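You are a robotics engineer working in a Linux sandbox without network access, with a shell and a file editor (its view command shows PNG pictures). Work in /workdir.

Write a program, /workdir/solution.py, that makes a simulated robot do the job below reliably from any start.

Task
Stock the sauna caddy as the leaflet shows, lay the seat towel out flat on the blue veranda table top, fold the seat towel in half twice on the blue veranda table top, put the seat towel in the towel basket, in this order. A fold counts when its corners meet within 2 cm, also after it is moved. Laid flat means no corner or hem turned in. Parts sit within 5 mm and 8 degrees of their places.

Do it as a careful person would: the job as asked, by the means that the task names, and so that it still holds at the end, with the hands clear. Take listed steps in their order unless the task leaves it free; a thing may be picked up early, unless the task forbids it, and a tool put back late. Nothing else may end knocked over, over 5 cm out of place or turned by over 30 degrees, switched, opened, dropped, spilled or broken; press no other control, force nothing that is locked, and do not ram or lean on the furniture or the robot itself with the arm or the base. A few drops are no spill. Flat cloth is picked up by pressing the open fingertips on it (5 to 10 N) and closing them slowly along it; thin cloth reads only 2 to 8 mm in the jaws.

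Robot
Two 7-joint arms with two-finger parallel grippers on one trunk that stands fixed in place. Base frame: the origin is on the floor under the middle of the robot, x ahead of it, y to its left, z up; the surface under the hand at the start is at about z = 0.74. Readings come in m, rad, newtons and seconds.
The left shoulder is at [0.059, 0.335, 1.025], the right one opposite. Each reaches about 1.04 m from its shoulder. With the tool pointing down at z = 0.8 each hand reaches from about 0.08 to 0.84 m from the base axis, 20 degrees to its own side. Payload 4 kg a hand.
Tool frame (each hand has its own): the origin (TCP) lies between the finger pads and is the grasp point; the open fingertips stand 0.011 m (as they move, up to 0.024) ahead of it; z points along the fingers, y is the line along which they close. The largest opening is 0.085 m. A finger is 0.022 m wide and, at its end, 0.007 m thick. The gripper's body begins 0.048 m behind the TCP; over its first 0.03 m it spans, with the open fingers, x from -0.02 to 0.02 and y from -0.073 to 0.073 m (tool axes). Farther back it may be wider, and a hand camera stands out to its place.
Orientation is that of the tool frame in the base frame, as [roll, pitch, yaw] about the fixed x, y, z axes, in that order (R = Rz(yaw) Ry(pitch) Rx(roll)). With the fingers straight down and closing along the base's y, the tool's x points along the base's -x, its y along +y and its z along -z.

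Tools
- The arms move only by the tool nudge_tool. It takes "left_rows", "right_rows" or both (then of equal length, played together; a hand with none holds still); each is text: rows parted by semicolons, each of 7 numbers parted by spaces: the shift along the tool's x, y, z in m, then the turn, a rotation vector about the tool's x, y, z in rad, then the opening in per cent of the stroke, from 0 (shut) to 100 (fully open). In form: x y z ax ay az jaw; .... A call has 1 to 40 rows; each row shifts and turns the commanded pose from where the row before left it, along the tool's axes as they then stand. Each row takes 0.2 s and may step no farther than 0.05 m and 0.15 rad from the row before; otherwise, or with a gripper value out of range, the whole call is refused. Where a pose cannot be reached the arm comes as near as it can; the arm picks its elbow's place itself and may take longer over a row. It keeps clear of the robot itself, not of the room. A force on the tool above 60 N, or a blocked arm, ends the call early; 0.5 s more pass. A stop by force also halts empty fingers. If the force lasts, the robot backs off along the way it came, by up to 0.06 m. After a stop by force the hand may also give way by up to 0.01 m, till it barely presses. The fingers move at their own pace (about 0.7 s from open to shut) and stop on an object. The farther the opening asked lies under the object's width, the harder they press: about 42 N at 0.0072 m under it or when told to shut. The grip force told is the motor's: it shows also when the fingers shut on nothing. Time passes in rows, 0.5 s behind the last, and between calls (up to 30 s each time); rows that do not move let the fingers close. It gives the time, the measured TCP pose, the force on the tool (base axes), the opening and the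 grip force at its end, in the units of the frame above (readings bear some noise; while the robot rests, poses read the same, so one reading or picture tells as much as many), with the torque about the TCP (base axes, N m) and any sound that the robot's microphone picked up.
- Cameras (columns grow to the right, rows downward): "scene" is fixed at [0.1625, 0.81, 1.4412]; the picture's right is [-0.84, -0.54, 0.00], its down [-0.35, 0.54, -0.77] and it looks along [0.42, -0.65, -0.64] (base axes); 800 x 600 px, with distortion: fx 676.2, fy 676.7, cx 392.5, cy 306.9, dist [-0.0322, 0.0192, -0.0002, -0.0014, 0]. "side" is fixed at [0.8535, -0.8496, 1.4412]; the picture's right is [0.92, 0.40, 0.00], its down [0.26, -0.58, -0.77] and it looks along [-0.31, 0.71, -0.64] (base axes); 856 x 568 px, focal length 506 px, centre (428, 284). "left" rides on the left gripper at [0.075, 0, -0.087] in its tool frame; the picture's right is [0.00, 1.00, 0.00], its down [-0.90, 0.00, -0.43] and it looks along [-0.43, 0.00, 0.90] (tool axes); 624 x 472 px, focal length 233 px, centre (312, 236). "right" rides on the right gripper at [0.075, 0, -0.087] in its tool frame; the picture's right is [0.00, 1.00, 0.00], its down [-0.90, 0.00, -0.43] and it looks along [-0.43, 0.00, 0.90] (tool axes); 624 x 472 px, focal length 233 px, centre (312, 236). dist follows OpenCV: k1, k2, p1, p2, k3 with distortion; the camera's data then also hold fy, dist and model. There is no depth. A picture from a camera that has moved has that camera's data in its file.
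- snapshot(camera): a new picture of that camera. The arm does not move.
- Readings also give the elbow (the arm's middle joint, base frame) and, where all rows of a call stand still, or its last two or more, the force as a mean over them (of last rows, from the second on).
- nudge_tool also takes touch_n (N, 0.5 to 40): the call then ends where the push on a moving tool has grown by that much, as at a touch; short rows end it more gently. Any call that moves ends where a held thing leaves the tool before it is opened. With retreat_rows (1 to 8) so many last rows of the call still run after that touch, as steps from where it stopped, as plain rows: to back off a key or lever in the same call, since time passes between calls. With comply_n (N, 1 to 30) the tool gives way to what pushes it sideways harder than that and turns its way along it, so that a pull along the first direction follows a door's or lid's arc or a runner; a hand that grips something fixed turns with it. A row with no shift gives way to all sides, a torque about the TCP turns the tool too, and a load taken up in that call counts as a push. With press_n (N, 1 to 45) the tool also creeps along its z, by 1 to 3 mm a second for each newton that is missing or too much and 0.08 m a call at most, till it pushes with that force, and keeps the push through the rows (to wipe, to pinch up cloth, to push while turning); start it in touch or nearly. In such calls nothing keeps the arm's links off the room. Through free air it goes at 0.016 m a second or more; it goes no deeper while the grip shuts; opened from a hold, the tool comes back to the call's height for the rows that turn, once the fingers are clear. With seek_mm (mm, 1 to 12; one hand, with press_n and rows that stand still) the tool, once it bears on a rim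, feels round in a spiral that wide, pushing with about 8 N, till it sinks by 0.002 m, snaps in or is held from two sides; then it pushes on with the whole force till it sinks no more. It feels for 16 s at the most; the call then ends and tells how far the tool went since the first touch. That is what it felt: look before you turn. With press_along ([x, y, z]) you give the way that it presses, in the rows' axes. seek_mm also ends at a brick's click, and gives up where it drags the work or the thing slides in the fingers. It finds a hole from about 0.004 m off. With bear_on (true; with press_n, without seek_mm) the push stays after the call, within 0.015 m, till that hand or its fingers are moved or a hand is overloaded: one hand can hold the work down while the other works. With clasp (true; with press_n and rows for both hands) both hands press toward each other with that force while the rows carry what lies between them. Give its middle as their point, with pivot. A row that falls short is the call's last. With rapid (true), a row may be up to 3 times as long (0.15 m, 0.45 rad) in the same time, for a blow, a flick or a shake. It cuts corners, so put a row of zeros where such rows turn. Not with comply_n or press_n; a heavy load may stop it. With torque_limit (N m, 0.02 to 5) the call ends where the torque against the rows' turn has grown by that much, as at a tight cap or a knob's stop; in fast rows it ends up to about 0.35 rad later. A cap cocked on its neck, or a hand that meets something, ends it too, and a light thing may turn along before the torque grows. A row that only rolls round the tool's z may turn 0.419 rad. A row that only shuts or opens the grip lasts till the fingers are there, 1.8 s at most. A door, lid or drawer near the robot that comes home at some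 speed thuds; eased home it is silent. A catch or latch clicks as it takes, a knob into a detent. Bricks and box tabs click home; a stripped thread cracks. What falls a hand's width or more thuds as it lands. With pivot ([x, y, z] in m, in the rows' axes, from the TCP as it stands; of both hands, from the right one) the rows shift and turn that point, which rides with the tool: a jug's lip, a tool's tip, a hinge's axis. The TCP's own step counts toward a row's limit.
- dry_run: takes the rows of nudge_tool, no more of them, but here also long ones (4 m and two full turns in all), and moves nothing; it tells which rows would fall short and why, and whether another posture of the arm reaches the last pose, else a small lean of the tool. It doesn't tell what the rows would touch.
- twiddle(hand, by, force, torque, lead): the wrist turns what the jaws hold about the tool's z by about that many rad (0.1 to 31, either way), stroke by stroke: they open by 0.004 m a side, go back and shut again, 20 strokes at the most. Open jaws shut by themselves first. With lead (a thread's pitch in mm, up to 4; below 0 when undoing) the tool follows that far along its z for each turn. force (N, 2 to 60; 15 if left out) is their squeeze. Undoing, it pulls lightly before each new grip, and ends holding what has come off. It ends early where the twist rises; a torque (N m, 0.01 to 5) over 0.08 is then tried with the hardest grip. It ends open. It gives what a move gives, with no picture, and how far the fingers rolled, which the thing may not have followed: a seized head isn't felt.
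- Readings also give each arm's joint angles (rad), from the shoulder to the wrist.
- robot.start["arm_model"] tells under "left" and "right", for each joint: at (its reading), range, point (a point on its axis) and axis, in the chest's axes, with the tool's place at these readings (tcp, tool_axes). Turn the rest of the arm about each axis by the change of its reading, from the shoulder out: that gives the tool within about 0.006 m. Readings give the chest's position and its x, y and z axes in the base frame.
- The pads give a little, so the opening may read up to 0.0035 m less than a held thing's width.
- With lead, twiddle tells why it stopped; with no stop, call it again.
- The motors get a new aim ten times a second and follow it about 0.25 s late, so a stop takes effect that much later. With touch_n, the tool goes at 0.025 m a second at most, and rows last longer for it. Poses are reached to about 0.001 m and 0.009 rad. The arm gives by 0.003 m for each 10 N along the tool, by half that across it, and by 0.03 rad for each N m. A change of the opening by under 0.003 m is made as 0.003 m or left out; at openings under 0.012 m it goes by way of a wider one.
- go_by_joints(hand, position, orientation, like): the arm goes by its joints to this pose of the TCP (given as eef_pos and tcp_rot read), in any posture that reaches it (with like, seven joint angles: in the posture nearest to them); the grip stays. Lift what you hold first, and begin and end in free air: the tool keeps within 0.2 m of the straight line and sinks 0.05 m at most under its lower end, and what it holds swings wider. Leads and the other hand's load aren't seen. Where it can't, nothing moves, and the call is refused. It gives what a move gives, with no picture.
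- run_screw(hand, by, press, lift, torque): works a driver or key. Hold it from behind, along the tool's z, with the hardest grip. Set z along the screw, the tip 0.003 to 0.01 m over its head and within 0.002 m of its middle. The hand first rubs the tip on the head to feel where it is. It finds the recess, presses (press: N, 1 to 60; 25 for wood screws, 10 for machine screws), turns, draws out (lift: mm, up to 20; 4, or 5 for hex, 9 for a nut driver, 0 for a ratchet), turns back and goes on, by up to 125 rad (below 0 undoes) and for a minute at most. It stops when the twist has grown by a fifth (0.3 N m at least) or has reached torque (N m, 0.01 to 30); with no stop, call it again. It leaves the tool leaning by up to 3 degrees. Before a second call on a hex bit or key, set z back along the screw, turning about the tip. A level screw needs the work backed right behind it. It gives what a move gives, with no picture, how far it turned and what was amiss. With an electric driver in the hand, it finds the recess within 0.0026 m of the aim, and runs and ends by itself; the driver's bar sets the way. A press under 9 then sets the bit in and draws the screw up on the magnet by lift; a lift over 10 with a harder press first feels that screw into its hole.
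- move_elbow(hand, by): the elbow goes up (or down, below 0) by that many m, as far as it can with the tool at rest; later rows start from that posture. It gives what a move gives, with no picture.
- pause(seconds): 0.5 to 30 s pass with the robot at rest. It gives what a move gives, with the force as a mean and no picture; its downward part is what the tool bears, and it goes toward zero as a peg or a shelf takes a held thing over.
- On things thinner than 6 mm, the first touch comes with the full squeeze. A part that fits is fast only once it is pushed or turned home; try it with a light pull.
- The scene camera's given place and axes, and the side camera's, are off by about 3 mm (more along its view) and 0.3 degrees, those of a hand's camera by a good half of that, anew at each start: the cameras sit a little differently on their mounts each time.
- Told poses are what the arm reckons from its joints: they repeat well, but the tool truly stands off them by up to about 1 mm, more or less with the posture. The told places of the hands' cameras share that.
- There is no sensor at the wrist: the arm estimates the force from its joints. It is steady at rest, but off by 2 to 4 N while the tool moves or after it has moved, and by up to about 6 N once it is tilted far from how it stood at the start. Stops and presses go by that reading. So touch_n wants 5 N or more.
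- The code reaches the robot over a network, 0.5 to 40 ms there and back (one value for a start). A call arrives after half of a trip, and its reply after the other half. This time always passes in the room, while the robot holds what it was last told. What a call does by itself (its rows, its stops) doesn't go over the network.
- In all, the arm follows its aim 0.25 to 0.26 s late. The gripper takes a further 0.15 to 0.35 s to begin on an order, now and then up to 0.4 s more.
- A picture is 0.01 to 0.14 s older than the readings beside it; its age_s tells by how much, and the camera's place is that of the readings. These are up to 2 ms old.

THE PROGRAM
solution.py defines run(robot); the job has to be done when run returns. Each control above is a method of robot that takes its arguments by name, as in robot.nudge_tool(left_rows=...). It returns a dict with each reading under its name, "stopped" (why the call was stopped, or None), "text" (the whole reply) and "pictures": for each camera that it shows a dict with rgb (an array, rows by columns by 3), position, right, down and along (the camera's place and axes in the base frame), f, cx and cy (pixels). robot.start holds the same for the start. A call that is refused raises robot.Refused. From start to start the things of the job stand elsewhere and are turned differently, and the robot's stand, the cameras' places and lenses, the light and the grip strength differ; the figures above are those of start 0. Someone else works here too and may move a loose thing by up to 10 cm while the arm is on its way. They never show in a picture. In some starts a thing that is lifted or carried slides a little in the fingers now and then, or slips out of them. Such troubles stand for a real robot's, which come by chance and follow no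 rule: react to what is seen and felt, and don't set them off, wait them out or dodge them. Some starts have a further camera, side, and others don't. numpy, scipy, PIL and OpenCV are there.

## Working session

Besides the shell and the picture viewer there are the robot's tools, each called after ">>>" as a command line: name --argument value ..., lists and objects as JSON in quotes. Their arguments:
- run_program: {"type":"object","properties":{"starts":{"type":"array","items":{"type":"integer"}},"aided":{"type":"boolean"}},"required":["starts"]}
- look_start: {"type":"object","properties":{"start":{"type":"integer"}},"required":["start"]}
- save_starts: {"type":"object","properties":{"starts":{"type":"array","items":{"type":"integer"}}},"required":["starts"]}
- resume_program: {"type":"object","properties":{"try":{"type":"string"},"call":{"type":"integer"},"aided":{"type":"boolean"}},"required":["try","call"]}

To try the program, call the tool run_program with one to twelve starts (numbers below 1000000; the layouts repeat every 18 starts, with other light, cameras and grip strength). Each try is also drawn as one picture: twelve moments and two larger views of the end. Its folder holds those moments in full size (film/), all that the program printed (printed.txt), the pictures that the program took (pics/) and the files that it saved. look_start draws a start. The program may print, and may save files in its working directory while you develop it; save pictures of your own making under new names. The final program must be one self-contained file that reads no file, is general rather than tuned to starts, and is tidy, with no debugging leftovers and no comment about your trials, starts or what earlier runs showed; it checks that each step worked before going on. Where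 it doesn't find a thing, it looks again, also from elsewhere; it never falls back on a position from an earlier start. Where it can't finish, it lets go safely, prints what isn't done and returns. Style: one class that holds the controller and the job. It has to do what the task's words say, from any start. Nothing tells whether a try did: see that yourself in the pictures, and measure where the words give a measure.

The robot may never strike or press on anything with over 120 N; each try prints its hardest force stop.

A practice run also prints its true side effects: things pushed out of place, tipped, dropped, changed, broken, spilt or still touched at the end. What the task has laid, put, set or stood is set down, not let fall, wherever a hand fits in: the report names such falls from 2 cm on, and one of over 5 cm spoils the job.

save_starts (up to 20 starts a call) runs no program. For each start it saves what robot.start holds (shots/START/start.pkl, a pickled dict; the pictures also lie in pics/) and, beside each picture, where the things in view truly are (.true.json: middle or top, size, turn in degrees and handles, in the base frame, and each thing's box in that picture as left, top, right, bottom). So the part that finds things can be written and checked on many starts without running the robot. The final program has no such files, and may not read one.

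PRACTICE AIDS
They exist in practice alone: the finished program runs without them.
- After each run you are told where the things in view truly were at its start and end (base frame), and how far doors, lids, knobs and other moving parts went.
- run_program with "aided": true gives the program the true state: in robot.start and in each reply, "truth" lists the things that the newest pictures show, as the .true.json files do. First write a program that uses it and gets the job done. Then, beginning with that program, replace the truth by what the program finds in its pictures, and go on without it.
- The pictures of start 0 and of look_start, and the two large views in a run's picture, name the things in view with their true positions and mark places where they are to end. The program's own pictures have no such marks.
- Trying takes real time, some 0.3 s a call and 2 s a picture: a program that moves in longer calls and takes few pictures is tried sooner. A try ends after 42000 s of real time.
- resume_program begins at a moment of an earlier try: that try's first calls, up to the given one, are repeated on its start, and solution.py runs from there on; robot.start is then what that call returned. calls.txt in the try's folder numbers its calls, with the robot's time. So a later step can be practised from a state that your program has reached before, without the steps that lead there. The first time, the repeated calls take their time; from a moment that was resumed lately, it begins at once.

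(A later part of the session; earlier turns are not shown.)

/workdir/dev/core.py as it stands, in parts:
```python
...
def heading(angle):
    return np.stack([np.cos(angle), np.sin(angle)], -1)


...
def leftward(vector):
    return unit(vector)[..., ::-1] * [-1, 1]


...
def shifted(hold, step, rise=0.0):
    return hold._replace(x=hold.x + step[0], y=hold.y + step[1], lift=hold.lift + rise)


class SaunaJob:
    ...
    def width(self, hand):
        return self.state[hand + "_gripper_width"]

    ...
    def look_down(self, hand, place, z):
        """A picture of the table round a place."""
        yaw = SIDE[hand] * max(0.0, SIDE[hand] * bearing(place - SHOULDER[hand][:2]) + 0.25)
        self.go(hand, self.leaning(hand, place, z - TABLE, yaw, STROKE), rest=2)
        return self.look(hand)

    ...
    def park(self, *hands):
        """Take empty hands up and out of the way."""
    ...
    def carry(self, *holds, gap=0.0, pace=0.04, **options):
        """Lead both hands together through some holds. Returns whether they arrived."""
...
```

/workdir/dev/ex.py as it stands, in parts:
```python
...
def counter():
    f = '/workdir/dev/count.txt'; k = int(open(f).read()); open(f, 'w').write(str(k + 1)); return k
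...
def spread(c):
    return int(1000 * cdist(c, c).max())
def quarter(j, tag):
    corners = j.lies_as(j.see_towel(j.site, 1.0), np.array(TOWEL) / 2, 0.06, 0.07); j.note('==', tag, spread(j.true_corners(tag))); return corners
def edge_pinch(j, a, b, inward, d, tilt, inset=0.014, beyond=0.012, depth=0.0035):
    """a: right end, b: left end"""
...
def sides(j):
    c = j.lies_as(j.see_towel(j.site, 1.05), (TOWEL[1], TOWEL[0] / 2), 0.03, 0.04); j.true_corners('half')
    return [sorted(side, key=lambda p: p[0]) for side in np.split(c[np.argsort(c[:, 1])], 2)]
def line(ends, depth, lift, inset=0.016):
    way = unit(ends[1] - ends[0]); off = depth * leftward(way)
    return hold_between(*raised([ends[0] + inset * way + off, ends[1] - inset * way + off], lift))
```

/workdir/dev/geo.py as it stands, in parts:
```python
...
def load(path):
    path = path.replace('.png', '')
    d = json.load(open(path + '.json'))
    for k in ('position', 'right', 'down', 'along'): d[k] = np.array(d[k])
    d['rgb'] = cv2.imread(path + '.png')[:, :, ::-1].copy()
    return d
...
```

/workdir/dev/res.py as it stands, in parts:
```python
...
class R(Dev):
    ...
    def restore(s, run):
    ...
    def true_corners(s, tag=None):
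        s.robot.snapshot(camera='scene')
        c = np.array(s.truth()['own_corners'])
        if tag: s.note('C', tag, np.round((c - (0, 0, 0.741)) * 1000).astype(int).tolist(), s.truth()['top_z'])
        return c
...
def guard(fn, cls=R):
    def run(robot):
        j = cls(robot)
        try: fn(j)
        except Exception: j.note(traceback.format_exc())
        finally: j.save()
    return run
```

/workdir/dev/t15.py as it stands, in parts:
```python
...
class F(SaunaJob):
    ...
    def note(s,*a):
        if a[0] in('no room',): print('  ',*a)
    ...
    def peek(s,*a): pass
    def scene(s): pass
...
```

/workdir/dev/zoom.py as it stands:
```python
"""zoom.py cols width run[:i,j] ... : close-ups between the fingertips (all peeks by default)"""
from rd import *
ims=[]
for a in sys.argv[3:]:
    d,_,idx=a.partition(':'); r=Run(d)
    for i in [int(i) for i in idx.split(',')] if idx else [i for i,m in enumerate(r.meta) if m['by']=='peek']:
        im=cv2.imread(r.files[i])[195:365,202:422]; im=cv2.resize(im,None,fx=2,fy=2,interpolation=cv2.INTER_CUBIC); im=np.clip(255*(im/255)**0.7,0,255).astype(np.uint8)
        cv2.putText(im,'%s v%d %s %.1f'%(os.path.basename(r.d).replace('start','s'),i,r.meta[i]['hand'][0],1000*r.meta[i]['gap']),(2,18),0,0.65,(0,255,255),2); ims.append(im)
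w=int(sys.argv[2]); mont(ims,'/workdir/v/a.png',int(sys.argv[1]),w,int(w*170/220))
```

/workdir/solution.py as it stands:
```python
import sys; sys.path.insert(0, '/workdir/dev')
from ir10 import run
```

View /workdir/v/a.png

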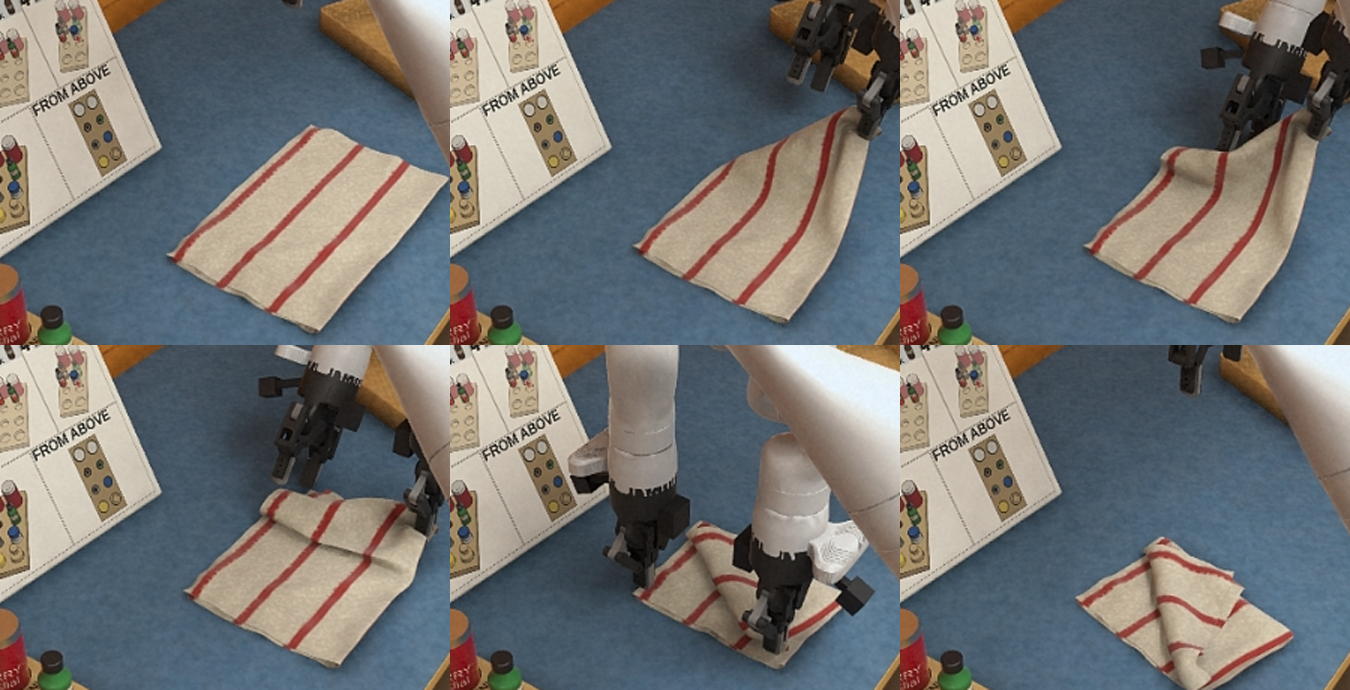

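```bash
cd /workdir; cat dev/ir4.py | cut -c1-260; tail -n +6 runs/021_start11/log.txt | cut -c1-200; ls runs/021_start11/pics | grep png | tr '\n' ' '
```

```text
from res import *
def counter():
    f = '/workdir/dev/count.txt'; k = int(open(f).read()); open(f, 'w').write(str(k + 1)); return k
def squeeze(j, poses, final, depth=0.0035, drift=(0.0, 0.0), touch=True):
    """press and close to a final gap"""
    closing = {}
    for hand, pose in poses.items():
        if touch: j.go(hand, pose._replace(z=pose.z - 0.008), touch_n=6)
        level = j.tool(hand)[0][2] - depth if touch else pose.z
        gaps = np.linspace(pose.gap, final, 2 + int((pose.gap - final) / 0.0055))
        sag = np.array([tip_reach(g) for g in gaps]); levels = level + 0.85 * np.r_[0, sag[:-1] - sag[0]]
        shut = np.r_[0, pose.gap - gaps[:-1]]
        closing[hand] = [pose._replace(x=pose.x + 0.001 * (k % 2) + drift[0] * d, y=pose.y + drift[1] * d, z=z, gap=gap) for k, (z, gap, d) in enumerate(zip(levels, gaps, shut))]
    j.move(closing, rest=3)
    j.note('squeeze', round(final, 3), [(j.width(h), j.state[h + '_ft_force'][2]) for h in poses])
    return {h: p[-1] for h, p in closing.items()}
def ease(j, last, top=0.02):
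    j.move({h: [p._replace(z=p.z + rise) for rise in np.geomspace(0.0015, top, 9)] for h, p in last.items()}, rest=1)
    j.note('eased', [j.width(h) for h in last])
def fold2(j, gap, extra, drag, off):
    corners = j.lies_as(j.see_towel(j.site, 1.05), (TOWEL[1], TOWEL[0] / 2), 0.03, 0.04)
    near, far = sorted(((corners[0] + corners[1]) / 2, (corners[2] + corners[3]) / 2), key=lambda end: end[0]); way = heading(-np.pi / 2)
    inset = 0.014 * unit(far - near); grip = shifted(hold_between(*raised([near + inset, far - inset], 0.0)), off * way)
    length = TOWEL[1] / 2 - (gap + extra) / 2 + 0.008
    holds = j.plan_lay(grip, gap, Hold(*(j.site + (length / 2 - drag) * way), 0.008, np.pi, grip.span), way, length)
    def pinch(poses, press=True):
        if extra:
            last = squeeze(j, poses, gap - extra); j.true_corners('g1')
            j.move({h: [p._replace(z=p.z + 0.012), p._replace(z=p.z + 0.012, gap=gap)] for h, p in last.items()}, rest=3)
            j.move({h: [p._replace(z=p.z + 0.008)] for h, p in poses.items()})
        last = squeeze(j, poses, 0.0); j.peek('right'); j.true_corners('g2')
        ease(j, last); j.peek('right'); j.true_corners('eased')
        return True
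    j.pinch = pinch
    j.pinch_pair(holds[0], gap)
    j.carry(j.hold._replace(lift=0.05), *holds[1:3], rest=5); j.true_corners('hung'); j.note([j.width(h) for h in SIDE])
    j.carry(*holds[3:-2], shifted(holds[-2], drag * way, 0.006), pace=0.025); j.true_corners('down')
    j.carry(shifted(j.hold, 0.03 * way, 0.0), gap=0.036, rest=3); j.peek('right')
    j.carry(j.hold._replace(lift=0.15), gap=0.036); j.park(*SIDE)
def regrip(j, d, tilt):
    corners = j.lies_as(j.see_towel(j.site, 1.0), np.array(TOWEL) / 2, 0.03, 0.04); j.tell('quarter'); j.true_corners('quarter')
    if corners is None: return
    near, far = sorted(sorted(corners, key=lambda c: c[1])[:2], key=lambda c: c[0]); along = unit(far - near); inward = leftward(along)
    gap = d + 0.012; mid = (d - 0.012) / 2 * inward
    grip = hold_between(*raised([near + 0.014 * along + mid, far - 0.014 * along + mid], 0.0))
    j.choose_twist([grip], gap)
    def pinch(poses, press=True):
        tilted = {}
        for h, p in poses.items():
            q = p._replace(roll=tilt * np.sign(np.cos(p.yaw))); shift = tip_reach(gap) * (tool_axes(p)[:, 2] - tool_axes(q)[:, 2])
            tilted[h] = Pose(*(q[:3] + shift + 0.003 * UP), *q[3:])
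        j.move({h: [p._replace(z=p.z + 0.02)] for h, p in tilted.items()}); j.peek('right')
        last = squeeze(j, tilted, d / 2, drift=inward / 2); j.peek('right')
        last = squeeze(j, last, 0.0, drift=inward / 2, touch=False); j.peek(*SIDE); j.true_corners('p2')
        ease(j, last); j.peek('right'); j.true_corners('eased')
        return True
    j.pinch = pinch
    j.pinch_pair(grip, gap); j.goal = {h: p._replace(roll=0.0) for h, p in j.goal.items()}
    j.hold = shifted(j.hold, gap / 2 * inward)
    j.carry(shifted(j.hold, 0.1 * inward, 0.17), rest=5); j.true_corners('hung'); j.note([j.width(h) for h in SIDE])
    j.carry(j.hold._replace(lift=0.13), shifted(j.hold, -0.13 * inward)._replace(lift=0.016), shifted(j.hold, -0.17 * inward)._replace(lift=0.012), pace=0.025); j.true_corners('down')
    j.carry(shifted(j.hold, -0.03 * inward), gap=0.036, rest=3); j.peek('right')
    j.carry(j.hold._replace(lift=0.15), gap=0.036); j.park(*SIDE)
    j.lies_as(j.see_towel(j.site, 1.0), np.array(TOWEL) / 2, 0.03, 0.04); j.tell('quarter'); j.true_corners('again')
def main(j):
    j.restore('012_start11'); k = counter(); f, g = VARIANTS[k % len(VARIANTS)]
    j.note('VAR', f, g)
    fold2(j, *f); regrip(j, *g)
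VARIANTS = [((0.085, 0.0, 0.04, 0.0), (0.05, 0.07)), ((0.085, 0.025, 0.04, 0.0), (0.068, 0.05))]
run = guard(main)
[0 v-1 t429 r0] VAR classic [0.05]
[2 v0 t430 r1] sheet [ 8. -0.  5.  3.] stray 4.7 area 1.037
[10 v0 t454 r39] squeeze 0.0 [(0.0068, 3.3), (0.0086, 5.4)]
[12 v1 t456 r53] eased [0.0065, 0.0076]
[15 v3 t456 r55] C eased [[588, 183, 6], [582, 183, 0], [572, -96, 12], [573, -97, 17]] 0.781
[17 v3 t460 r71] C down [[587, 186, 7], [580, 188, 3], [578, 143, 7], [577, 143, 11]] 0.772
[21 v5 t461 r78] C open [[589, 193, 6], [582, 195, 4], [574, 164, 27], [562, 162, 35]] 0.776
[23 v5 t463 r85] C skim [[589, 193, 3], [582, 195, 0], [579, 183, 16], [583, 202, 12]] 0.763
[28 v7 t474 r96] sheet [ 5. 12.  7.  1.] stray 3.7 area 1.086
[28 v7 t474 r96] T quarter open 0.26 top 0.763 [[0.589, 0.193, 0.744], [0.582, 0.195, 0.743], [0.579, 0.182, 0.759], [0.578, 0.199, 0.763]]
[29 v7 t474 r97] C quarter [[589, 193, 3], [582, 195, 2], [579, 182, 18], [578, 199, 22]] 0.763
289_scene.png 291_left.png 301_right.png 303_left.png 304_right.png 305_scene.png 307_scene.png 308_right.png 310_right.png 311_scene.png 313_scene.png 315_right.png 318_left.png 319_scene.png 
```

```bash
cd /workdir; grep -n "classic" dev/*.py | head; cat dev/ir5.py | cut -c1-260;  python dev/zoom.py 3 440 021_start11
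```

```text
dev/ir7.py:10:def classic(j, d, tilt):
dev/ir7.py:30:    classic(j, *g); quarter(j, 'fold')
from ex import *
def middle(j, extra, gap, lean):
    corners = j.lies_as(j.see_towel(j.site, 1.05), (TOWEL[1], TOWEL[0] / 2), 0.03, 0.04)
    near, far = sorted(((corners[0] + corners[1]) / 2, (corners[2] + corners[3]) / 2), key=lambda end: end[0]); way = heading(-np.pi / 2)
    inset = 0.014 * unit(far - near); grip = hold_between(*raised([near + inset, far - inset], 0.0))
    length = TOWEL[1] / 2 - 0.4 * (gap + extra)
    end = Hold(*(j.site + length / 2 * way), 0.006, np.pi, grip.span); j.choose_twist([grip, end], 0.085)
    def pinch(poses, press=True):
        last = pressed(j, poses, 0.085 - extra); j.true_corners('g1')
        small = j.hands_at(grip, gap)
        j.move({h: [p._replace(z=p.z + 0.02), p._replace(z=p.z + 0.02, gap=gap)] for h, p in last.items()}, rest=3); j.peek('right')
        last = pressed(j, small, 0.0); j.true_corners('g2'); j.peek('right'); ease(j, last); j.peek('right')
        return True
    j.pinch = pinch
    j.pinch_pair(grip, 0.085)
    high = shifted(end, -(length + 0.06) * way, length + 0.03)
    j.carry(j.hold._replace(lift=0.05), j.hold._replace(lift=high.lift), high, rest=5); j.true_corners('hung'); j.peek('right')
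    j.carry(high._replace(lift=length + 0.01), shifted(end, -length * way, length - 0.025), pace=0.02)
    along(j, [(shifted(end, -0.07 * way, 0.06), 0.0, lean), (shifted(end, -0.02 * way, 0.015), 0.0, lean), (end, 0.0, lean)], pace=0.025); j.true_corners('down'); j.peek('right')
    along(j, [(shifted(end, 0.025 * way), 0.02, lean)], rest=3)
    along(j, [(shifted(end, 0.04 * way, 0.03), 0.02, lean), (shifted(end, 0.04 * way, 0.15), 0.02, 0.0)]); j.park(*SIDE)
def main(j):
    j.restore('012_start11'); k = counter(); f, *args = VARIANTS[k % len(VARIANTS)]
    j.note('VAR', f.__name__, args); f(j, *args)
    j.lies_as(j.see_towel(j.site, 1.0), np.array(TOWEL) / 2, 0.03, 0.04); j.tell('quarter'); j.true_corners('quarter')
VARIANTS = [(middle, 0.015, 0.036, 0.6), (middle, 0.022, 0.028, 0.0)]
run = guard(main)
```

View /workdir/v/a.png

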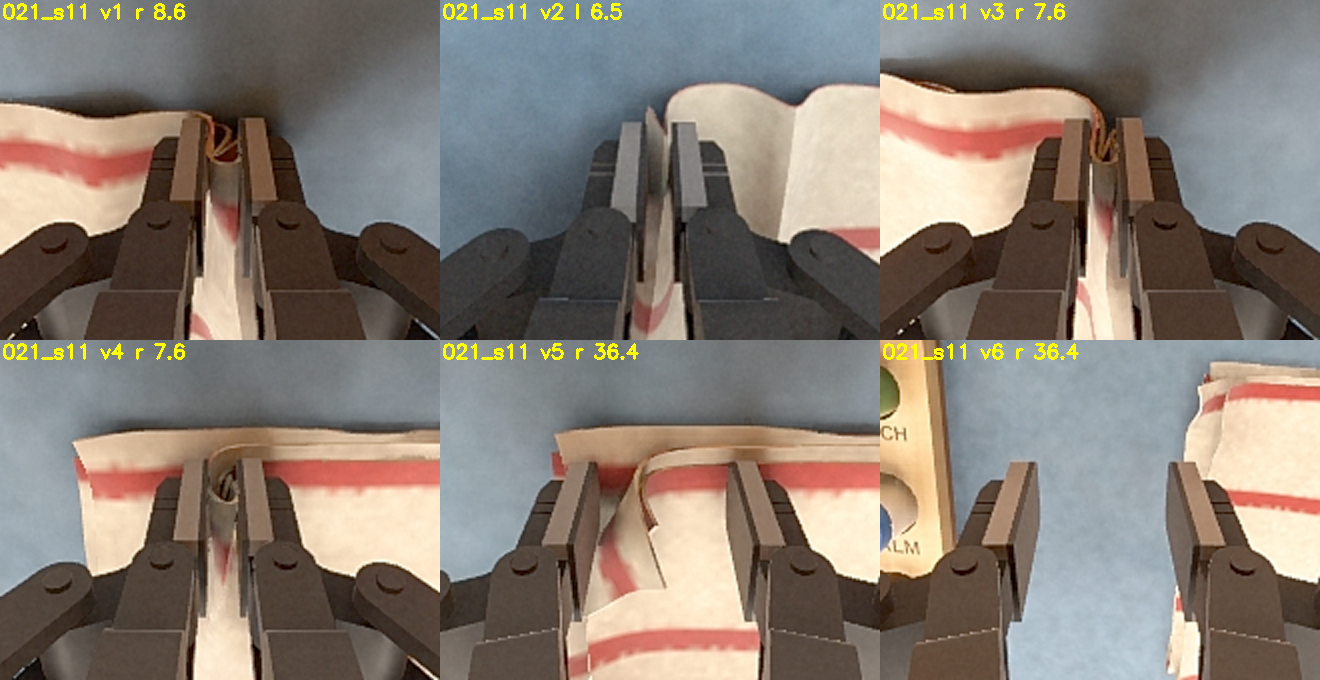

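```bash
cd /workdir; for r in 018 019 020 022 023 024 025; do echo == $r; grep -E "VAR| C |squeeze|eased \[" runs/${r}_start11/log.txt | cut -d']' -f2- | cut -c1-150; done
```

```text
== 018
 VAR (0.085, 0.0, 0.04, 0.0) (0.05, 0.07)
 squeeze 0.0 [(0.0047, 8.7), (0.0047, 6.2)]
 C g2 [[577, 161, 9], [569, 163, 0], [580, -105, 0], [580, -106, 2]] 0.773
 eased [0.004, 0.0047]
 C eased [[580, 160, 8], [572, 164, 0], [574, -106, 0], [574, -108, 3]] 0.784
 C hung [[597, 175, 51], [589, 163, 33], [585, 164, 50], [591, 153, 51]] 0.956
 C down [[595, 95, 8], [587, 112, 1], [591, 84, 2], [595, 72, 0]] 0.786
 C quarter [[588, 80, 9], [579, 97, 1], [585, 71, 1], [589, 59, 0]] 0.762
 squeeze 0.025 [(0.0241, 6.3), (0.0238, 6.9)]
 squeeze 0.0 [(0.0068, 12.6), (0.0112, 14.2)]
 C p2 [[589, 80, 9], [579, 96, 1], [586, 70, 2], [591, 58, 0]] 0.771
 eased [0.005, 0.005]
 C eased [[584, 87, 10], [576, 105, 0], [582, 80, 2], [587, 67, 0]] 0.778
 C hung [[576, 79, 53], [570, 71, 34], [575, 70, 53], [574, 64, 52]] 0.959
 C down [[581, 20, 14], [558, 17, 0], [580, 16, 4], [580, 8, 0]] 0.782
 C again [[584, -6, 13], [560, -10, 0], [583, -10, 3], [581, -17, 0]] 0.763
== 019
 VAR (0.085, 0.025, 0.04, 0.0) (0.068, 0.05)
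 squeeze 0.06 [(0.0619, 9.0), (0.0612, 7.4)]
 C g1 [[582, 178, 6], [576, 177, 0], [580, -124, 0], [581, -129, 2]] 0.767
 squeeze 0.0 [(0.0065, 9.0), (0.0058, 6.4)]
 C g2 [[580, 144, 10], [571, 149, 0], [576, -97, 0], [577, -92, 4]] 0.789
 eased [0.0061, 0.005]
 C eased [[581, 141, 9], [571, 149, 0], [570, -100, 0], [572, -93, 4]] 0.801
 C hung [[598, 163, 55], [585, 158, 37], [583, 157, 36], [592, 150, 53]] 0.958
 C down [[597, 83, 8], [584, 99, 4], [588, 93, 1], [598, 57, 0]] 0.802
 C quarter [[595, 57, 9], [583, 74, 4], [587, 68, 1], [597, 33, 0]] 0.769
 squeeze 0.034 [(0.0338, 9.0), (0.0248, 9.2)]
 squeeze 0.0 [(0.0076, 16.8), (0.0076, 18.8)]
 C p2 [[597, 52, 7], [586, 67, 4], [590, 62, 0], [600, 27, 0]] 0.777
 eased [0.0068, 0.0068]
 C eased [[602, 50, 8], [591, 67, 4], [595, 62, 1], [603, 26, 0]] 0.778
 C hung [[594, 63, 83], [579, 56, 66], [579, 55, 64], [590, 31, 99]] 0.962
 C down [[597, -16, 4], [584, 1, 5], [586, 0, 1], [593, -51, 0]] 0.786
 C again [[596, -43, 5], [584, -25, 5], [585, -26, 1], [592, -78, 0]] 0.767
== 020
 VAR classic [0.03]
 squeeze 0.0 [(0.0025, 5.5), (0.0076, 7.0)]
 eased [0.0025, 0.0025]
 C eased [[583, 184, 7], [577, 184, 0], [569, -141, 0], [567, -116, 23]] 0.768
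 C down [[582, 185, 9], [574, 188, 4], [451, -14, 0], [571, 166, 21]] 0.784
 C open [[584, 183, 6], [576, 187, 1], [433, 0, 0], [571, 191, 12]] 0.784
 C skim [[584, 183, 6], [577, 187, 0], [406, 28, 0], [575, 195, 8]] 0.784
 C quarter [[584, 183, 6], [578, 187, 0], [405, 28, 0], [575, 195, 8]] 0.783
== 022
 VAR middle [0.07, 8]
 C g2 [[585, 160, 2], [572, 170, 2], [581, -106, 0], [581, -110, 3]] 0.771
 eased [0.0036, 0.004]
 C hung [[609, 158, 43], [576, 137, 11], [587, 158, 39], [591, 148, 41]] 0.945
 C brush [[604, 153, 0], [558, 138, 0], [588, 130, 8], [595, 113, 0]] 0.889
 C down [[609, 90, 7], [562, 93, 0], [594, 88, 6], [600, 76, 0]] 0.778
 C quarter [[601, 80, 7], [555, 80, 0], [585, 79, 6], [591, 68, 0]] 0.758
== 023
 VAR middle [0.015, 0.036, 0.6]
 C g1 [[582, 186, 7], [575, 185, 0], [581, -131, 0], [582, -135, 3]] 0.76
 C g2 [[583, 174, 7], [574, 178, 0], [578, -128, 0], [581, -121, 4]] 0.76
 eased [0.004, 0.0025]
 C hung [[595, 158, 34], [478, 227, 2], [506, 96, 0], [590, 157, 31]] 0.939
 C down [[594, 102, 19], [475, 171, 0], [509, 75, 0], [587, 87, 12]] 0.777
 C quarter [[594, 77, 20], [478, 147, 0], [509, 51, 0], [586, 64, 14]] 0.776
== 024
 VAR middle [0.022, 0.028, 0.0]
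 C g1 [[583, 181, 7], [576, 181, 0], [582, -126, 0], [583, -130, 2]] 0.766
 C g2 [[595, 160, 6], [589, 161, 0], [588, -107, 0], [589, -107, 3]] 0.771
 eased [0.0025, 0.0047]
 C hung [[608, 162, 48], [594, 145, 33], [604, 160, 49], [603, 149, 50]] 0.951
 C down [[607, 87, 11], [595, 103, 2], [605, 88, 4], [610, 74, 0]] 0.775
 C quarter [[605, 71, 11], [593, 87, 2], [605, 72, 5], [610, 58, 0]] 0.764
== 025
 VAR (0.022, 0.028) (0.045, 0.07)
 eased [0.0047, 0.0065]
 C hung [[599, 162, 34], [591, 154, 28], [589, 153, 25], [594, 146, 31]] 0.939
 C fold [[601, 84, 8], [595, 87, 5], [595, 83, 2], [600, 71, 0]] 0.762
 squeeze 0.022 [(0.0223, 10.1), (0.022, 9.2)]
 squeeze 0.0 [(0.0104, 19.8), (0.0068, 16.9)]
 C p2 [[598, 82, 9], [593, 87, 5], [594, 83, 2], [599, 72, 0]] 0.786
 eased [0.0061, 0.0065]
 C hung [[620, 87, 89], [615, 88, 88], [615, 87, 86], [612, 63, 72]] 1.04
 C down [[544, 79, 7], [543, 85, 2], [538, 84, 0], [533, 63, 0]] 0.792
 C again [[527, 69, 7], [526, 74, 2], [523, 74, 0], [516, 52, 0]] 0.769
```

```bash
cd /workdir; python - <<'E'
import json,glob,numpy as np
for s in range(18):
    f=sorted(glob.glob(f'shots/{s}/**/*scene*.true.json',recursive=True))
    T=json.load(open(f[0])); T=T if isinstance(T,list) else T.get('things',T)
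    b=[t for t in T if t['name']=='towel basket' and 'centre' in t][0]; c=[t for t in T if t['name']=='sauna caddy'][0]; l=[t for t in T if 'leaflet' in t['name']][0]; tb=[t for t in T if 'table top' in t['name']][0]
    import pickle
    st=pickle.load(open(f'shots/{s}/start.pkl','rb'))
    print(s,'basket',b['centre'][:2],b['yaw']+90,'caddy',c['centre'][:2],c['yaw']+90,'leaf',l['centre'][:2],l['yaw']+90,'front',round(tb['top'][0]-0.345,3),tb['top'][1],tb['yaw'], 'chest',st.get('chest position', st.get('chest_position')))
E
```

```text
Traceback (most recent call last):
  File "<stdin>", line 5, in <module>
IndexError: list index out of range
```

```bash
cd /workdir; ls shots shots/0 shots/0/* | head -50
```

```text
shots/0/start.pkl

shots:
0
1
10
11
12
13
14
15
16
17
2
3
4
5
6
7
8
9

shots/0:
pics
start.pkl

shots/0/pics:
000_left.json
000_left.png
000_left.true.json
000_right.json
000_right.png
000_right.true.json
000_scene.json
000_scene.png
000_scene.true.json
000_side.json
000_side.png
000_side.true.json
```

```bash
cd /workdir; python - <<'E'
import json,glob,numpy as np,pickle
for s in range(18):
    T=[]
    for f in sorted(glob.glob(f'shots/{s}/pics/*.true.json')):
        t=json.load(open(f)); T+=t if isinstance(t,list) else [v for v in t.values() if isinstance(v,list)][0]
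    g=lambda n,k: ([t for t in T if t['name']==n and k in t] or [None])[0]
    b=g('towel basket','centre'); c=g('sauna caddy','centre'); l=g('sauna caddy leaflet','centre'); tb=g('blue veranda table top','top')
    st=pickle.load(open(f'shots/{s}/start.pkl','rb'))
    print(s,'basket',b['centre'][:2],b['yaw']+90,'caddy',c['centre'][:2],c['yaw']+90,'leaf',l['centre'][:2],l['yaw']+90,'front',round(tb['top'][0]-0.345,3),tb['top'][1],tb['yaw'])
E
```

```text
Traceback (most recent call last):
  File "<stdin>", line 9, in <module>
TypeError: 'NoneType' object is not subscriptable
```

```bash
cd /workdir; head -c 900 shots/0/pics/000_scene.true.json; echo; cat > /tmp/q.py <<'E'
import json,glob,numpy as np,pickle
for s in range(18):
    T=[]
    for f in sorted(glob.glob(f'shots/{s}/pics/*.true.json')):
        t=json.load(open(f)); T+=t if isinstance(t,list) else [v for v in t.values() if isinstance(v,list)][0]
    g=lambda n,k: ([t for t in T if t['name']==n and k in t] or [dict(centre=[0,0],top=[0,0],yaw=0)])[0]
    b=g('towel basket','centre'); c=g('sauna caddy','centre'); l=g('sauna caddy leaflet','centre'); tb=g('blue veranda table top','top')
    print(s,'basket',b['centre'][:2],b['yaw']+90,'caddy',c['centre'][:2],c['yaw']+90,'leaf',l['centre'][:2],l['yaw']+90,'front',round(tb['top'][0]-0.345,3),tb['top'][1],tb['yaw'])
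E
python /tmp/q.py
```

```text
{"time_s": 0.0, "things": [{"name": "sauna caddy", "centre": [0.624, 0.397, 0.751], "size": [0.144, 0.32, 0.022], "yaw": -97.0, "tilt": 0, "foot_top_z": [0.74, 0.762], "box": [151, 334, 397, 528]}, {"name": "brown scent bottle", "centre": [0.557, 0.236, 0.785], "size": [0.034, 0.034, 0.09], "yaw": -179.0, "tilt": 0, "foot_top_z": [0.74, 0.83], "box": [365, 321, 390, 379]}, {"name": "green scent bottle", "centre": [0.739, 0.134, 0.785], "size": [0.034, 0.034, 0.09], "yaw": -42.0, "tilt": 0, "foot_top_z": [0.74, 0.83], "box": [308, 244, 332, 299]}, {"name": "grey scent bottle", "centre": [0.589, 0.069, 0.785], "size": [0.034, 0.034, 0.09], "yaw": 160.0, "tilt": 0, "foot_top_z": [0.74, 0.83], "box": [409, 254, 431, 309]}, {"name": "foot balm pot", "centre": [0.453, 0.125, 0.766], "size": [0.042, 0.042, 0.052], "yaw": 87.0, "tilt": 0, "foot_top_z": [0.74, 0.792], "box": [464, 320, 495, 364]}
0 basket [0.595, -0.42] 0.0 caddy [0.624, 0.397] -7.0 leaf [0, 0] 90 front 0.375 -0.05 -90.0
1 basket [0.617, -0.441] 1.0 caddy [0.561, 0.389] 62.0 leaf [0, 0] 90 front 0.325 -0.1 -90.0
2 basket [0.52, -0.409] -5.0 caddy [0.458, 0.451] 18.0 leaf [0.767, 0.287] 1.0 front 0.225 -0.05 -90.0
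3 basket [0.465, -0.278] 0.0 caddy [0.473, 0.561] 205.0 leaf [0, 0] 90 front 0.275 0.1 -90.0
4 basket [0.488, -0.379] -17.0 caddy [0.492, 0.472] 154.0 leaf [0.845, 0.383] 1.0 front 0.275 0.0 -90.0
5 basket [0.483, -0.354] 3.0 caddy [0.569, 0.392] 2.0 leaf [0.879, 0.236] 1.0 front 0.325 0.0 -90.0
6 basket [0.546, -0.383] 9.0 caddy [0.452, 0.451] -1.0 leaf [0.769, 0.408] 0.0 front 0.225 0.0 -90.0
7 basket [0.509, -0.388] 3.0 caddy [0.444, 0.397] -1.0 leaf [0.78, 0.308] 5.0 front 0.225 0.0 -90.0
8 basket [0.468, -0.426] -17.0 caddy [0.51, 0.428] 1.0 leaf [0.812, 0.274] -8.0 front 0.275 -0.05 -90.0
9 basket [0.51, -0.347] -4.0 caddy [0.526, 0.373] -1.0 leaf [0, 0] 90 front 0.325 0.0 -90.0
10 basket [0.557, -0.292] 0.0 caddy [0.498, 0.561] -11.0 leaf [0, 0] 90 front 0.275 0.1 -90.0
11 basket [0.538, -0.43] -24.0 caddy [0.518, 0.431] 1.0 leaf [0.83, 0.223] -5.0 front 0.275 -0.05 -90.0
12 basket [0.498, -0.393] 13.0 caddy [0.467, 0.405] -16.0 leaf [0.773, 0.359] 1.0 front 0.225 0.0 -90.0
13 basket [0.441, -0.391] -1.0 caddy [0.469, 0.4] -43.0 leaf [0.825, 0.271] 4.0 front 0.275 -0.05 -90.0
14 basket [0.586, -0.29] -2.0 caddy [0.52, 0.503] 10.0 leaf [0.832, 0.447] 3.0 front 0.275 0.05 -90.0
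15 basket [0.59, -0.401] -6.0 caddy [0.575, 0.432] 220.0 leaf [0.884, 0.228] -4.0 front 0.375 -0.05 -90.0
16 basket [0.458, -0.416] 6.0 caddy [0.445, 0.461] 181.0 leaf [0.762, 0.264] -1.0 front 0.225 -0.05 -90.0
17 basket [0.48, -0.276] 15.0 caddy [0.523, 0.588] 48.0 leaf [0, 0] 90 front 0.275 0.1 -90.0
```

```bash
cd /workdir/dev; cat > ir11.py <<'E'
from ex import *
Y = np.array([0.0, 1.0])
def skim(j, ends, start, stop, lift, tag):
    """shut tips run from depth start to depth stop along both ends of an edge"""
    j.carry(line(ends, start, 0.05), rest=2); j.carry(line(ends, start, lift)); j.carry(line(ends, stop, lift), pace=0.02); j.carry(line(ends, stop, 0.05)); j.true_corners(tag)
def drape(j, d, over):
    low, high = sides(j); inward = leftward(low[1] - low[0])
    edge_pinch(j, low[0], low[1], inward, d, 0.05)
    L = TOWEL[1] - d; span = j.hold.span - 0.002
    hem = Hold(j.site[0], j.site[1] - TOWEL[1] / 4, 0.0, np.pi, span)
    at = lambda y, z: shifted(hem, y * Y, z)
    j.carry(j.hold._replace(lift=0.05), at(0.0, L - 0.05), at(-0.02, L + 0.03), rest=6); j.true_corners('hung')
    j.carry(at(-0.02, L + 0.008), at(0.06, L - 0.045), at(0.175, L - 0.15), pace=0.025, rest=2); c = j.true_corners('half down'); j.peek('right'); j.scene()
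    cy = c[c[:, 2] < 0.77][:, 1].mean(); y0 = cy - hem.y
    j.carry(at(y0 + 0.13, 0.095), at(y0 + 0.08, 0.05), at(y0 + d - over, 0.014), pace=0.02, rest=2); j.true_corners('down'); j.peek(*SIDE)
    j.carry(shifted(j.hold, -0.02 * Y), gap=0.04, rest=3); j.true_corners('open'); j.peek(*SIDE)
    j.carry(j.hold._replace(lift=0.06), gap=0.04)
    ends = [np.array([hem.x - span / 2 - 0.016, cy]), np.array([hem.x + span / 2 + 0.016, cy])]
    skim(j, ends, 0.07, -0.015, 0.018, 'skim1'); skim(j, ends, 0.07, -0.015, 0.011, 'skim2'); j.peek(*SIDE)
    j.carry(j.hold._replace(lift=0.15)); j.park(*SIDE)
def stow(j, corners, d, tilt):
    a, b = sorted(sorted(corners, key=lambda c: c[1])[2:], key=lambda c: -c[0]); inward = leftward(b - a)
    edge_pinch(j, a, b, inward, d, tilt)
    L = TOWEL[1] / 2 - d + 0.008; way = heading(j.basket[2] + np.pi / 2)
    mid = Hold(*j.basket[:2], 0.005, np.pi + j.basket[2], j.hold.span); at = lambda y, z: shifted(mid, y * way, z)
    j.carry(shifted(j.hold, 0.03 * inward, 0.05), shifted(j.hold, 0.11 * inward, L + 0.05), rest=3); j.true_corners('hung'); j.note([j.width(h) for h in SIDE])
    j.carry(at(-0.08, L + 0.07), at(-0.08, L + 0.02), rest=4, pace=0.03); j.true_corners('over')
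    j.carry(at(-0.075, L + 0.005), at(-0.02, L - 0.045), at(0.03, 0.03), at(0.045, 0.012), pace=0.02, rest=2); j.true_corners('down'); j.peek('right')
    j.carry(shifted(j.hold, 0.012 * way, 0.0), gap=0.03, rest=3)
    j.carry(shifted(j.hold, 0.015 * way, 0.04), j.hold._replace(lift=0.15), gap=0.03); j.park(*SIDE)
    j.note('== stowed', spread(j.true_corners('stowed'))); j.look_down('right', j.basket[:2], 0.98)
def main(j):
    j.restore('012_start11'); k = counter(); f, g = VARIANTS[k % len(VARIANTS)]
    j.note('VAR', f, g); drape(j, *f)
    stow(j, quarter(j, 'fold'), *g)
VARIANTS = [((0.05, 0.005), (0.05, 0.07))]
run = guard(main)
E
echo -n 0 > count.txt; cd ..; sed -i 's/ir10/ir11/' solution.py
```

```text
(no output)
```

>>> resume_program --try "015_start11" --call 245 --aided true

```text
start 11: the program ran to its end; ended at 501 s after 53 calls; force stops 0; side effects: none; picture: runs/031_start11/film.png
truly, at the start (base frame, m): sauna caddy middle [0.518, 0.431, 0.751], turned -89.0 degrees; brown scent bottle middle [0.473, 0.252, 0.785], turned -10.0 degrees; green scent bottle middle [0.456, 0.054, 0.785], turned 76.0 degrees; grey scent bottle middle [0.583, 0.138, 0.785], turned 20.0 degrees; foot balm pot middle [0.299, 0.191, 0.766], turned 135.0 degrees; round yellow soap middle [0.364, 0.019, 0.758], turned -65.0 degrees; round bath brush middle [0.482, 0.181, 0.773], turned -59.0 degrees; berry cordial can middle [0.591, 0.212, 0.786], turned 46.0 degrees; berry cordial can middle [0.641, -0.006, 0.786], turned 26.0 degrees; seat towel middle [0.446, -0.115, 0.759], its own corners [[0.456, -0.01, 0.741], [0.511, -0.158, 0.741], [0.392, -0.23, 0.742], [0.347, -0.063, 0.756]], 27% lying open; blue veranda table top top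 [0.62, -0.05, 0.74], turned -90.0 degrees; towel basket top [0.538, -0.43, 0.745], turned -114.0 degrees; towel basket middle [0.538, -0.43, 0.76], turned -114.0 degrees; sauna caddy leaflet middle [0.83, 0.223, 0.873], turned -95.0 degrees
truly, at the end (base frame, m): sauna caddy middle [0.518, 0.431, 0.751], turned -89.0 degrees; brown scent bottle middle [0.561, 0.468, 0.793], turned -92.0 degrees; green scent bottle middle [0.563, 0.397, 0.793], turned 136.0 degrees; grey scent bottle middle [0.483, 0.466, 0.793], turned 19.0 degrees; foot balm pot middle [0.484, 0.395, 0.774], turned 135.0 degrees; round yellow soap middle [0.405, 0.463, 0.766], turned -65.0 degrees; round bath brush middle [0.407, 0.393, 0.781], turned -59.0 degrees; berry cordial can middle [0.639, 0.399, 0.794], turned 39.0 degrees; berry cordial can middle [0.637, 0.47, 0.794], turned 25.0 degrees; seat towel middle [0.598, -0.101, 0.754], its own corners [[0.495, -0.121, 0.741], [0.56, -0.135, 0.741], [0.672, 0.049, 0.75], [0.568, -0.043, 0.741]], 23% lying open; blue veranda table top top [0.62, -0.05, 0.74], turned -90.0 degrees; towel basket top [0.538, -0.43, 0.745], turned -114.0 degrees; towel basket middle [0.538, -0.43, 0.76], turned -114.0 degrees
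```

```bash
cd /workdir; tail -n +6 runs/031_start11/log.txt | cut -c1-200; python dev/zoom.py 5 300 031_start11
```

```text
[0 v-1 t429 r0] VAR (0.05, 0.005) (0.05, 0.07)
[2 v0 t430 r1] sheet [ 8. -0.  5.  3.] stray 4.7 area 1.037
[3 v0 t430 r2] C half [[581, 190, 6], [575, 190, 0], [576, -139, 0], [577, -144, 2]] 0.755
[3 v0 t430 r2] twist True {'left': 3.141592653589793, 'right': -0.0}
[12 v1 t453 r38] squeeze 0.025 [(0.0238, 4.3), (0.0245, 9.6)]
[14 v2 t456 r54] squeeze 0.0 [(0.0097, 10.3), (0.0104, 17.5)]
[15 v2 t456 r55] C p2 [[585, 183, 7], [579, 183, 0], [577, -105, 0], [578, -104, 3]] 0.768
[16 v2 t458 r70] eased [0.0076, 0.0032]
[21 v4 t468 r121] C hung [[413, -69, 17], [554, -29, 2], [608, -70, 164], [416, -68, 322]] 1.077
  [22] STOP stopped in row 4 (left hand): the held thing left the tool; the commanded pose is now the measured one
[23 v4 t469 r129] C half down [[493, 9, 0], [555, -28, 3], [634, -10, 99], [554, -24, 126]] 1.022
[27 v5 t473 r153] C down [[494, 10, 1], [554, -28, 0], [682, 161, 7], [572, 84, 0]] 0.796
[31 v7 t474 r163] C open [[491, -9, 0], [554, -33, 0], [677, 153, 8], [569, 72, 0]] 0.79
[39 v9 t480 r186] C skim1 [[492, -69, 0], [558, -85, 0], [678, 99, 9], [567, 9, 0]] 0.787
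[44 v9 t486 r204] C skim2 [[495, -121, 0], [560, -135, 0], [672, 49, 9], [568, -43, 0]] 0.787
[52 v13 t500 r217] sheet [251.  30. -79.  59.] stray 94.3 area 0.969
[53 v13 t500 r218] C fold [[495, -121, 0], [560, -135, 0], [672, 49, 9], [568, -43, 0]] 0.787
[53 v13 t500 r218] == fold 245
[53 v13 t500 r218] Traceback (most recent call last):
  File "/workdir/dev/res.py", line 33, in run
    try: fn(j)
         ~~^^^
  File "/workdir/dev/ir11.py", line 35, in main
    stow(j, quarter(j, 'fold'), *g)
    ~~~~^^^^^^^^^^^^^^^^^^^^^^^^^^^
  File "/workdir/dev/ir11.py", line 22, in stow
    a, b = sorted(sorted(corners, key=lambda c: c[1])[2:], key=lambda c: -c[0]); inward = leftward(b - a)
                  ~~~~~~^^^^^^^^^^^^^^^^^^^^^^^^^^^^^
TypeError: 'NoneType' object is not iterable
```

View /workdir/v/a.png

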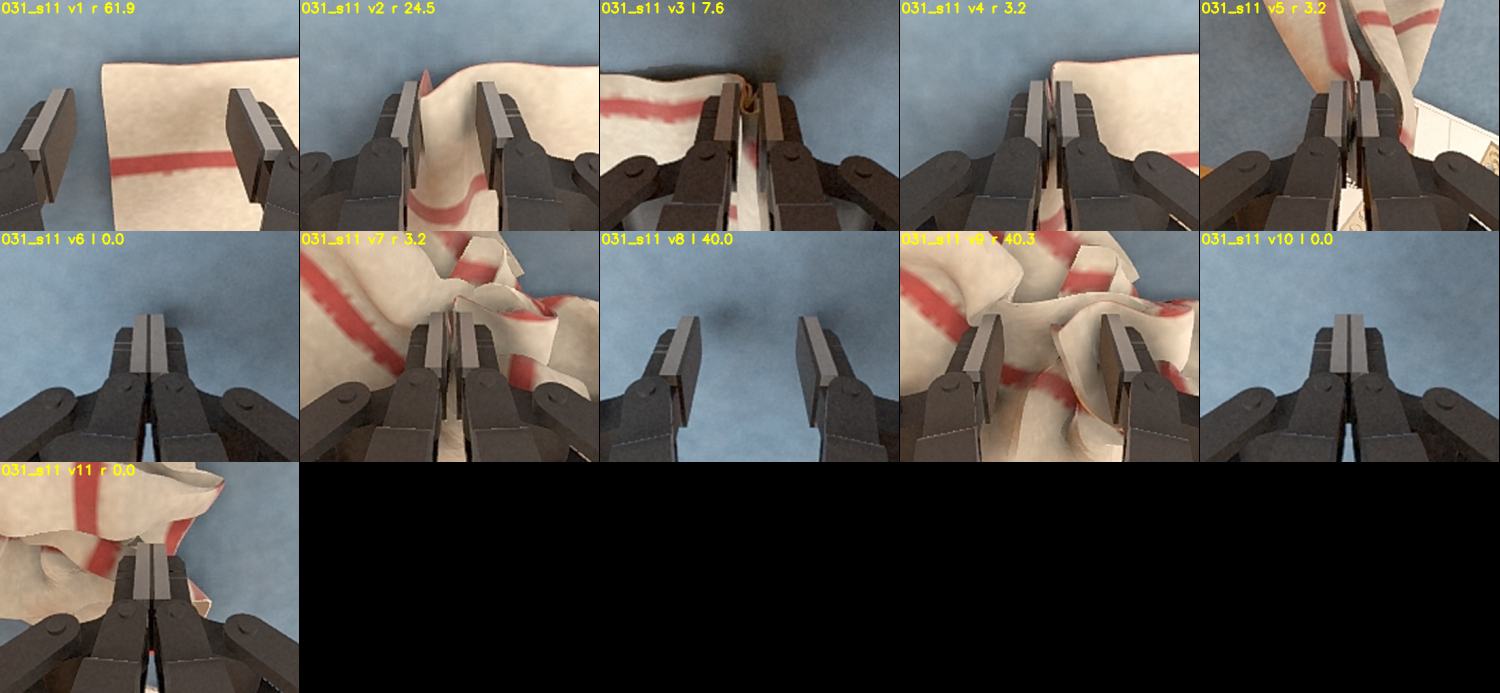

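```bash
cd /workdir/dev; sed -i 's/edge_pinch(j, low\[0\], low\[1\], inward, d, 0.05)/edge_pinch(j, low[1], low[0], inward, d, 0.05)/' ir11.py
```

```text
(no output)
```

>>> resume_program --try "015_start11" --call 245 --aided true

```text
start 11: the program ran to its end; ended at 549 s after 78 calls; force stops 0; side effects: none; picture: runs/032_start11/film.png
truly, at the start (base frame, m): sauna caddy middle [0.518, 0.431, 0.751], turned -89.0 degrees; brown scent bottle middle [0.473, 0.252, 0.785], turned -10.0 degrees; green scent bottle middle [0.456, 0.054, 0.785], turned 76.0 degrees; grey scent bottle middle [0.583, 0.138, 0.785], turned 20.0 degrees; foot balm pot middle [0.299, 0.191, 0.766], turned 135.0 degrees; round yellow soap middle [0.364, 0.019, 0.758], turned -65.0 degrees; round bath brush middle [0.482, 0.181, 0.773], turned -59.0 degrees; berry cordial can middle [0.591, 0.212, 0.786], turned 46.0 degrees; berry cordial can middle [0.641, -0.006, 0.786], turned 26.0 degrees; seat towel middle [0.446, -0.115, 0.759], its own corners [[0.456, -0.01, 0.741], [0.511, -0.158, 0.741], [0.392, -0.23, 0.742], [0.347, -0.063, 0.756]], 27% lying open; blue veranda table top top [0.62, -0.05, 0.74], turned -90.0 degrees; towel basket top [0.538, -0.43, 0.745], turned -114.0 degrees; towel basket middle [0.538, -0.43, 0.76], turned -114.0 degrees; sauna caddy leaflet middle [0.83, 0.223, 0.873], turned -95.0 degrees
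truly, at the end (base frame, m): sauna caddy middle [0.518, 0.431, 0.751], turned -89.0 degrees; brown scent bottle middle [0.561, 0.468, 0.793], turned -92.0 degrees; green scent bottle middle [0.563, 0.397, 0.793], turned 136.0 degrees; grey scent bottle middle [0.483, 0.466, 0.793], turned 19.0 degrees; foot balm pot middle [0.484, 0.395, 0.774], turned 135.0 degrees; round yellow soap middle [0.405, 0.463, 0.766], turned -65.0 degrees; round bath brush middle [0.407, 0.393, 0.781], turned -59.0 degrees; berry cordial can middle [0.639, 0.399, 0.794], turned 39.0 degrees; berry cordial can middle [0.637, 0.47, 0.794], turned 25.0 degrees; seat towel middle [0.538, -0.407, 0.752], its own corners [[0.638, -0.44, 0.746], [0.623, -0.426, 0.746], [0.602, -0.493, 0.764], [0.599, -0.492, 0.766]], 22% lying open; blue veranda table top top [0.62, -0.05, 0.74], turned -90.0 degrees; towel basket top [0.538, -0.43, 0.745], turned -114.0 degrees; towel basket middle [0.538, -0.43, 0.76], turned -114.0 degrees
```

```bash
cd /workdir; tail -n +6 runs/032_start11/log.txt | cut -c1-200; python dev/zoom.py 5 300 032_start11
```

```text
[0 v-1 t429 r0] VAR (0.05, 0.005) (0.05, 0.07)
[2 v0 t430 r1] sheet [ 8. -0.  5.  3.] stray 4.7 area 1.037
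[3 v0 t430 r2] C half [[581, 190, 6], [575, 190, 0], [576, -139, 0], [577, -144, 2]] 0.755
[3 v0 t430 r2] twist True {'left': -3.141592653589793, 'right': -6.283185307179586}
[12 v1 t453 r36] squeeze 0.025 [(0.0238, 5.2), (0.0241, 4.0)]
[14 v2 t456 r50] squeeze 0.0 [(0.0036, 11.2), (0.0094, 12.8)]
[15 v2 t456 r51] C p2 [[584, 184, 7], [578, 183, 0], [578, -103, 1], [577, -103, 5]] 0.768
[16 v2 t459 r69] eased [0.0036, 0.0032]
  [19] !! left hand out of reach, approached as far as the arm can: row 8 (row 8: the arm would meet the other arm; short by 0.006 m and 0.0 rad)
[20 v4 t461 r84] C hung [[604, -36, 2], [591, -36, 0], [590, -73, 283], [591, -73, 299]] 1.056
  [21] !! left hand out of reach, approached as far as the arm can: row 1 (row 1: the arm would meet the other arm; short by 0.006 m and 0.0 rad)
[22 v4 t462 r89] C half down [[599, -53, 2], [587, -47, 0], [589, -78, 287], [590, -78, 303]] 1.06
[26 v5 t466 r116] C down [[602, -45, 3], [589, -45, 0], [590, -6, 13], [591, -6, 29]] 0.786
[30 v7 t467 r123] C open [[607, -50, 5], [593, -51, 0], [589, -29, 4], [585, -40, 5]] 0.77
[38 v9 t473 r138] C skim1 [[608, -48, 4], [594, -50, 0], [585, -28, 4], [580, -43, 5]] 0.777
[43 v9 t479 r156] C skim2 [[613, -56, 4], [602, -63, 0], [585, -48, 4], [584, -63, 5]] 0.778
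[49 v12 t491 r164] sheet [ 21.  -1.  10. -19.] stray 14.3 area 1.009
[50 v12 t491 r165] C fold [[613, -56, 4], [602, -63, 0], [585, -48, 4], [584, -63, 5]] 0.778
[50 v12 t491 r165] == fold 29
[50 v12 t491 r165] twist True {'left': -3.141592653589793, 'right': -6.283185307179586}
[59 v13 t519 r205] squeeze 0.025 [(0.0248, 6.2), (0.0263, 6.5)]
[61 v14 t522 r223] squeeze 0.0 [(0.0079, 13.2), (0.0148, 13.9)]
[62 v14 t522 r224] C p2 [[615, -54, 5], [603, -61, 0], [589, -45, 4], [585, -60, 5]] 0.777
[63 v14 t525 r245] eased [0.004, 0.0133]
  [66] !! left hand out of reach, approached as far as the arm can: row 4 (row 4: the arm would meet the other arm; short by 0.018 m and 0.0 rad)
[67 v16 t530 r267] C hung [[615, -57, 4], [604, -65, 0], [602, -75, 53], [604, -84, 37]] 0.902
[67 v16 t530 r267] [0.004, 0.004]
  [68] !! left hand out of reach, approached as far as the arm can: row 1 (row 1: the arm would meet the other arm; short by 0.004 m and 0.0 rad)
[69 v16 t532 r275] C over [[606, -50, 3], [597, -63, 0], [609, -93, 51], [609, -100, 58]] 0.924
[71 v16 t537 r302] C down [[639, -442, 5], [623, -428, 5], [602, -501, 22], [599, -499, 24]] 0.795
[76 v17 t547 r316] C stowed [[638, -440, 5], [623, -426, 5], [602, -493, 23], [599, -492, 25]] 0.777
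[76 v17 t547 r316] == stowed 73
```

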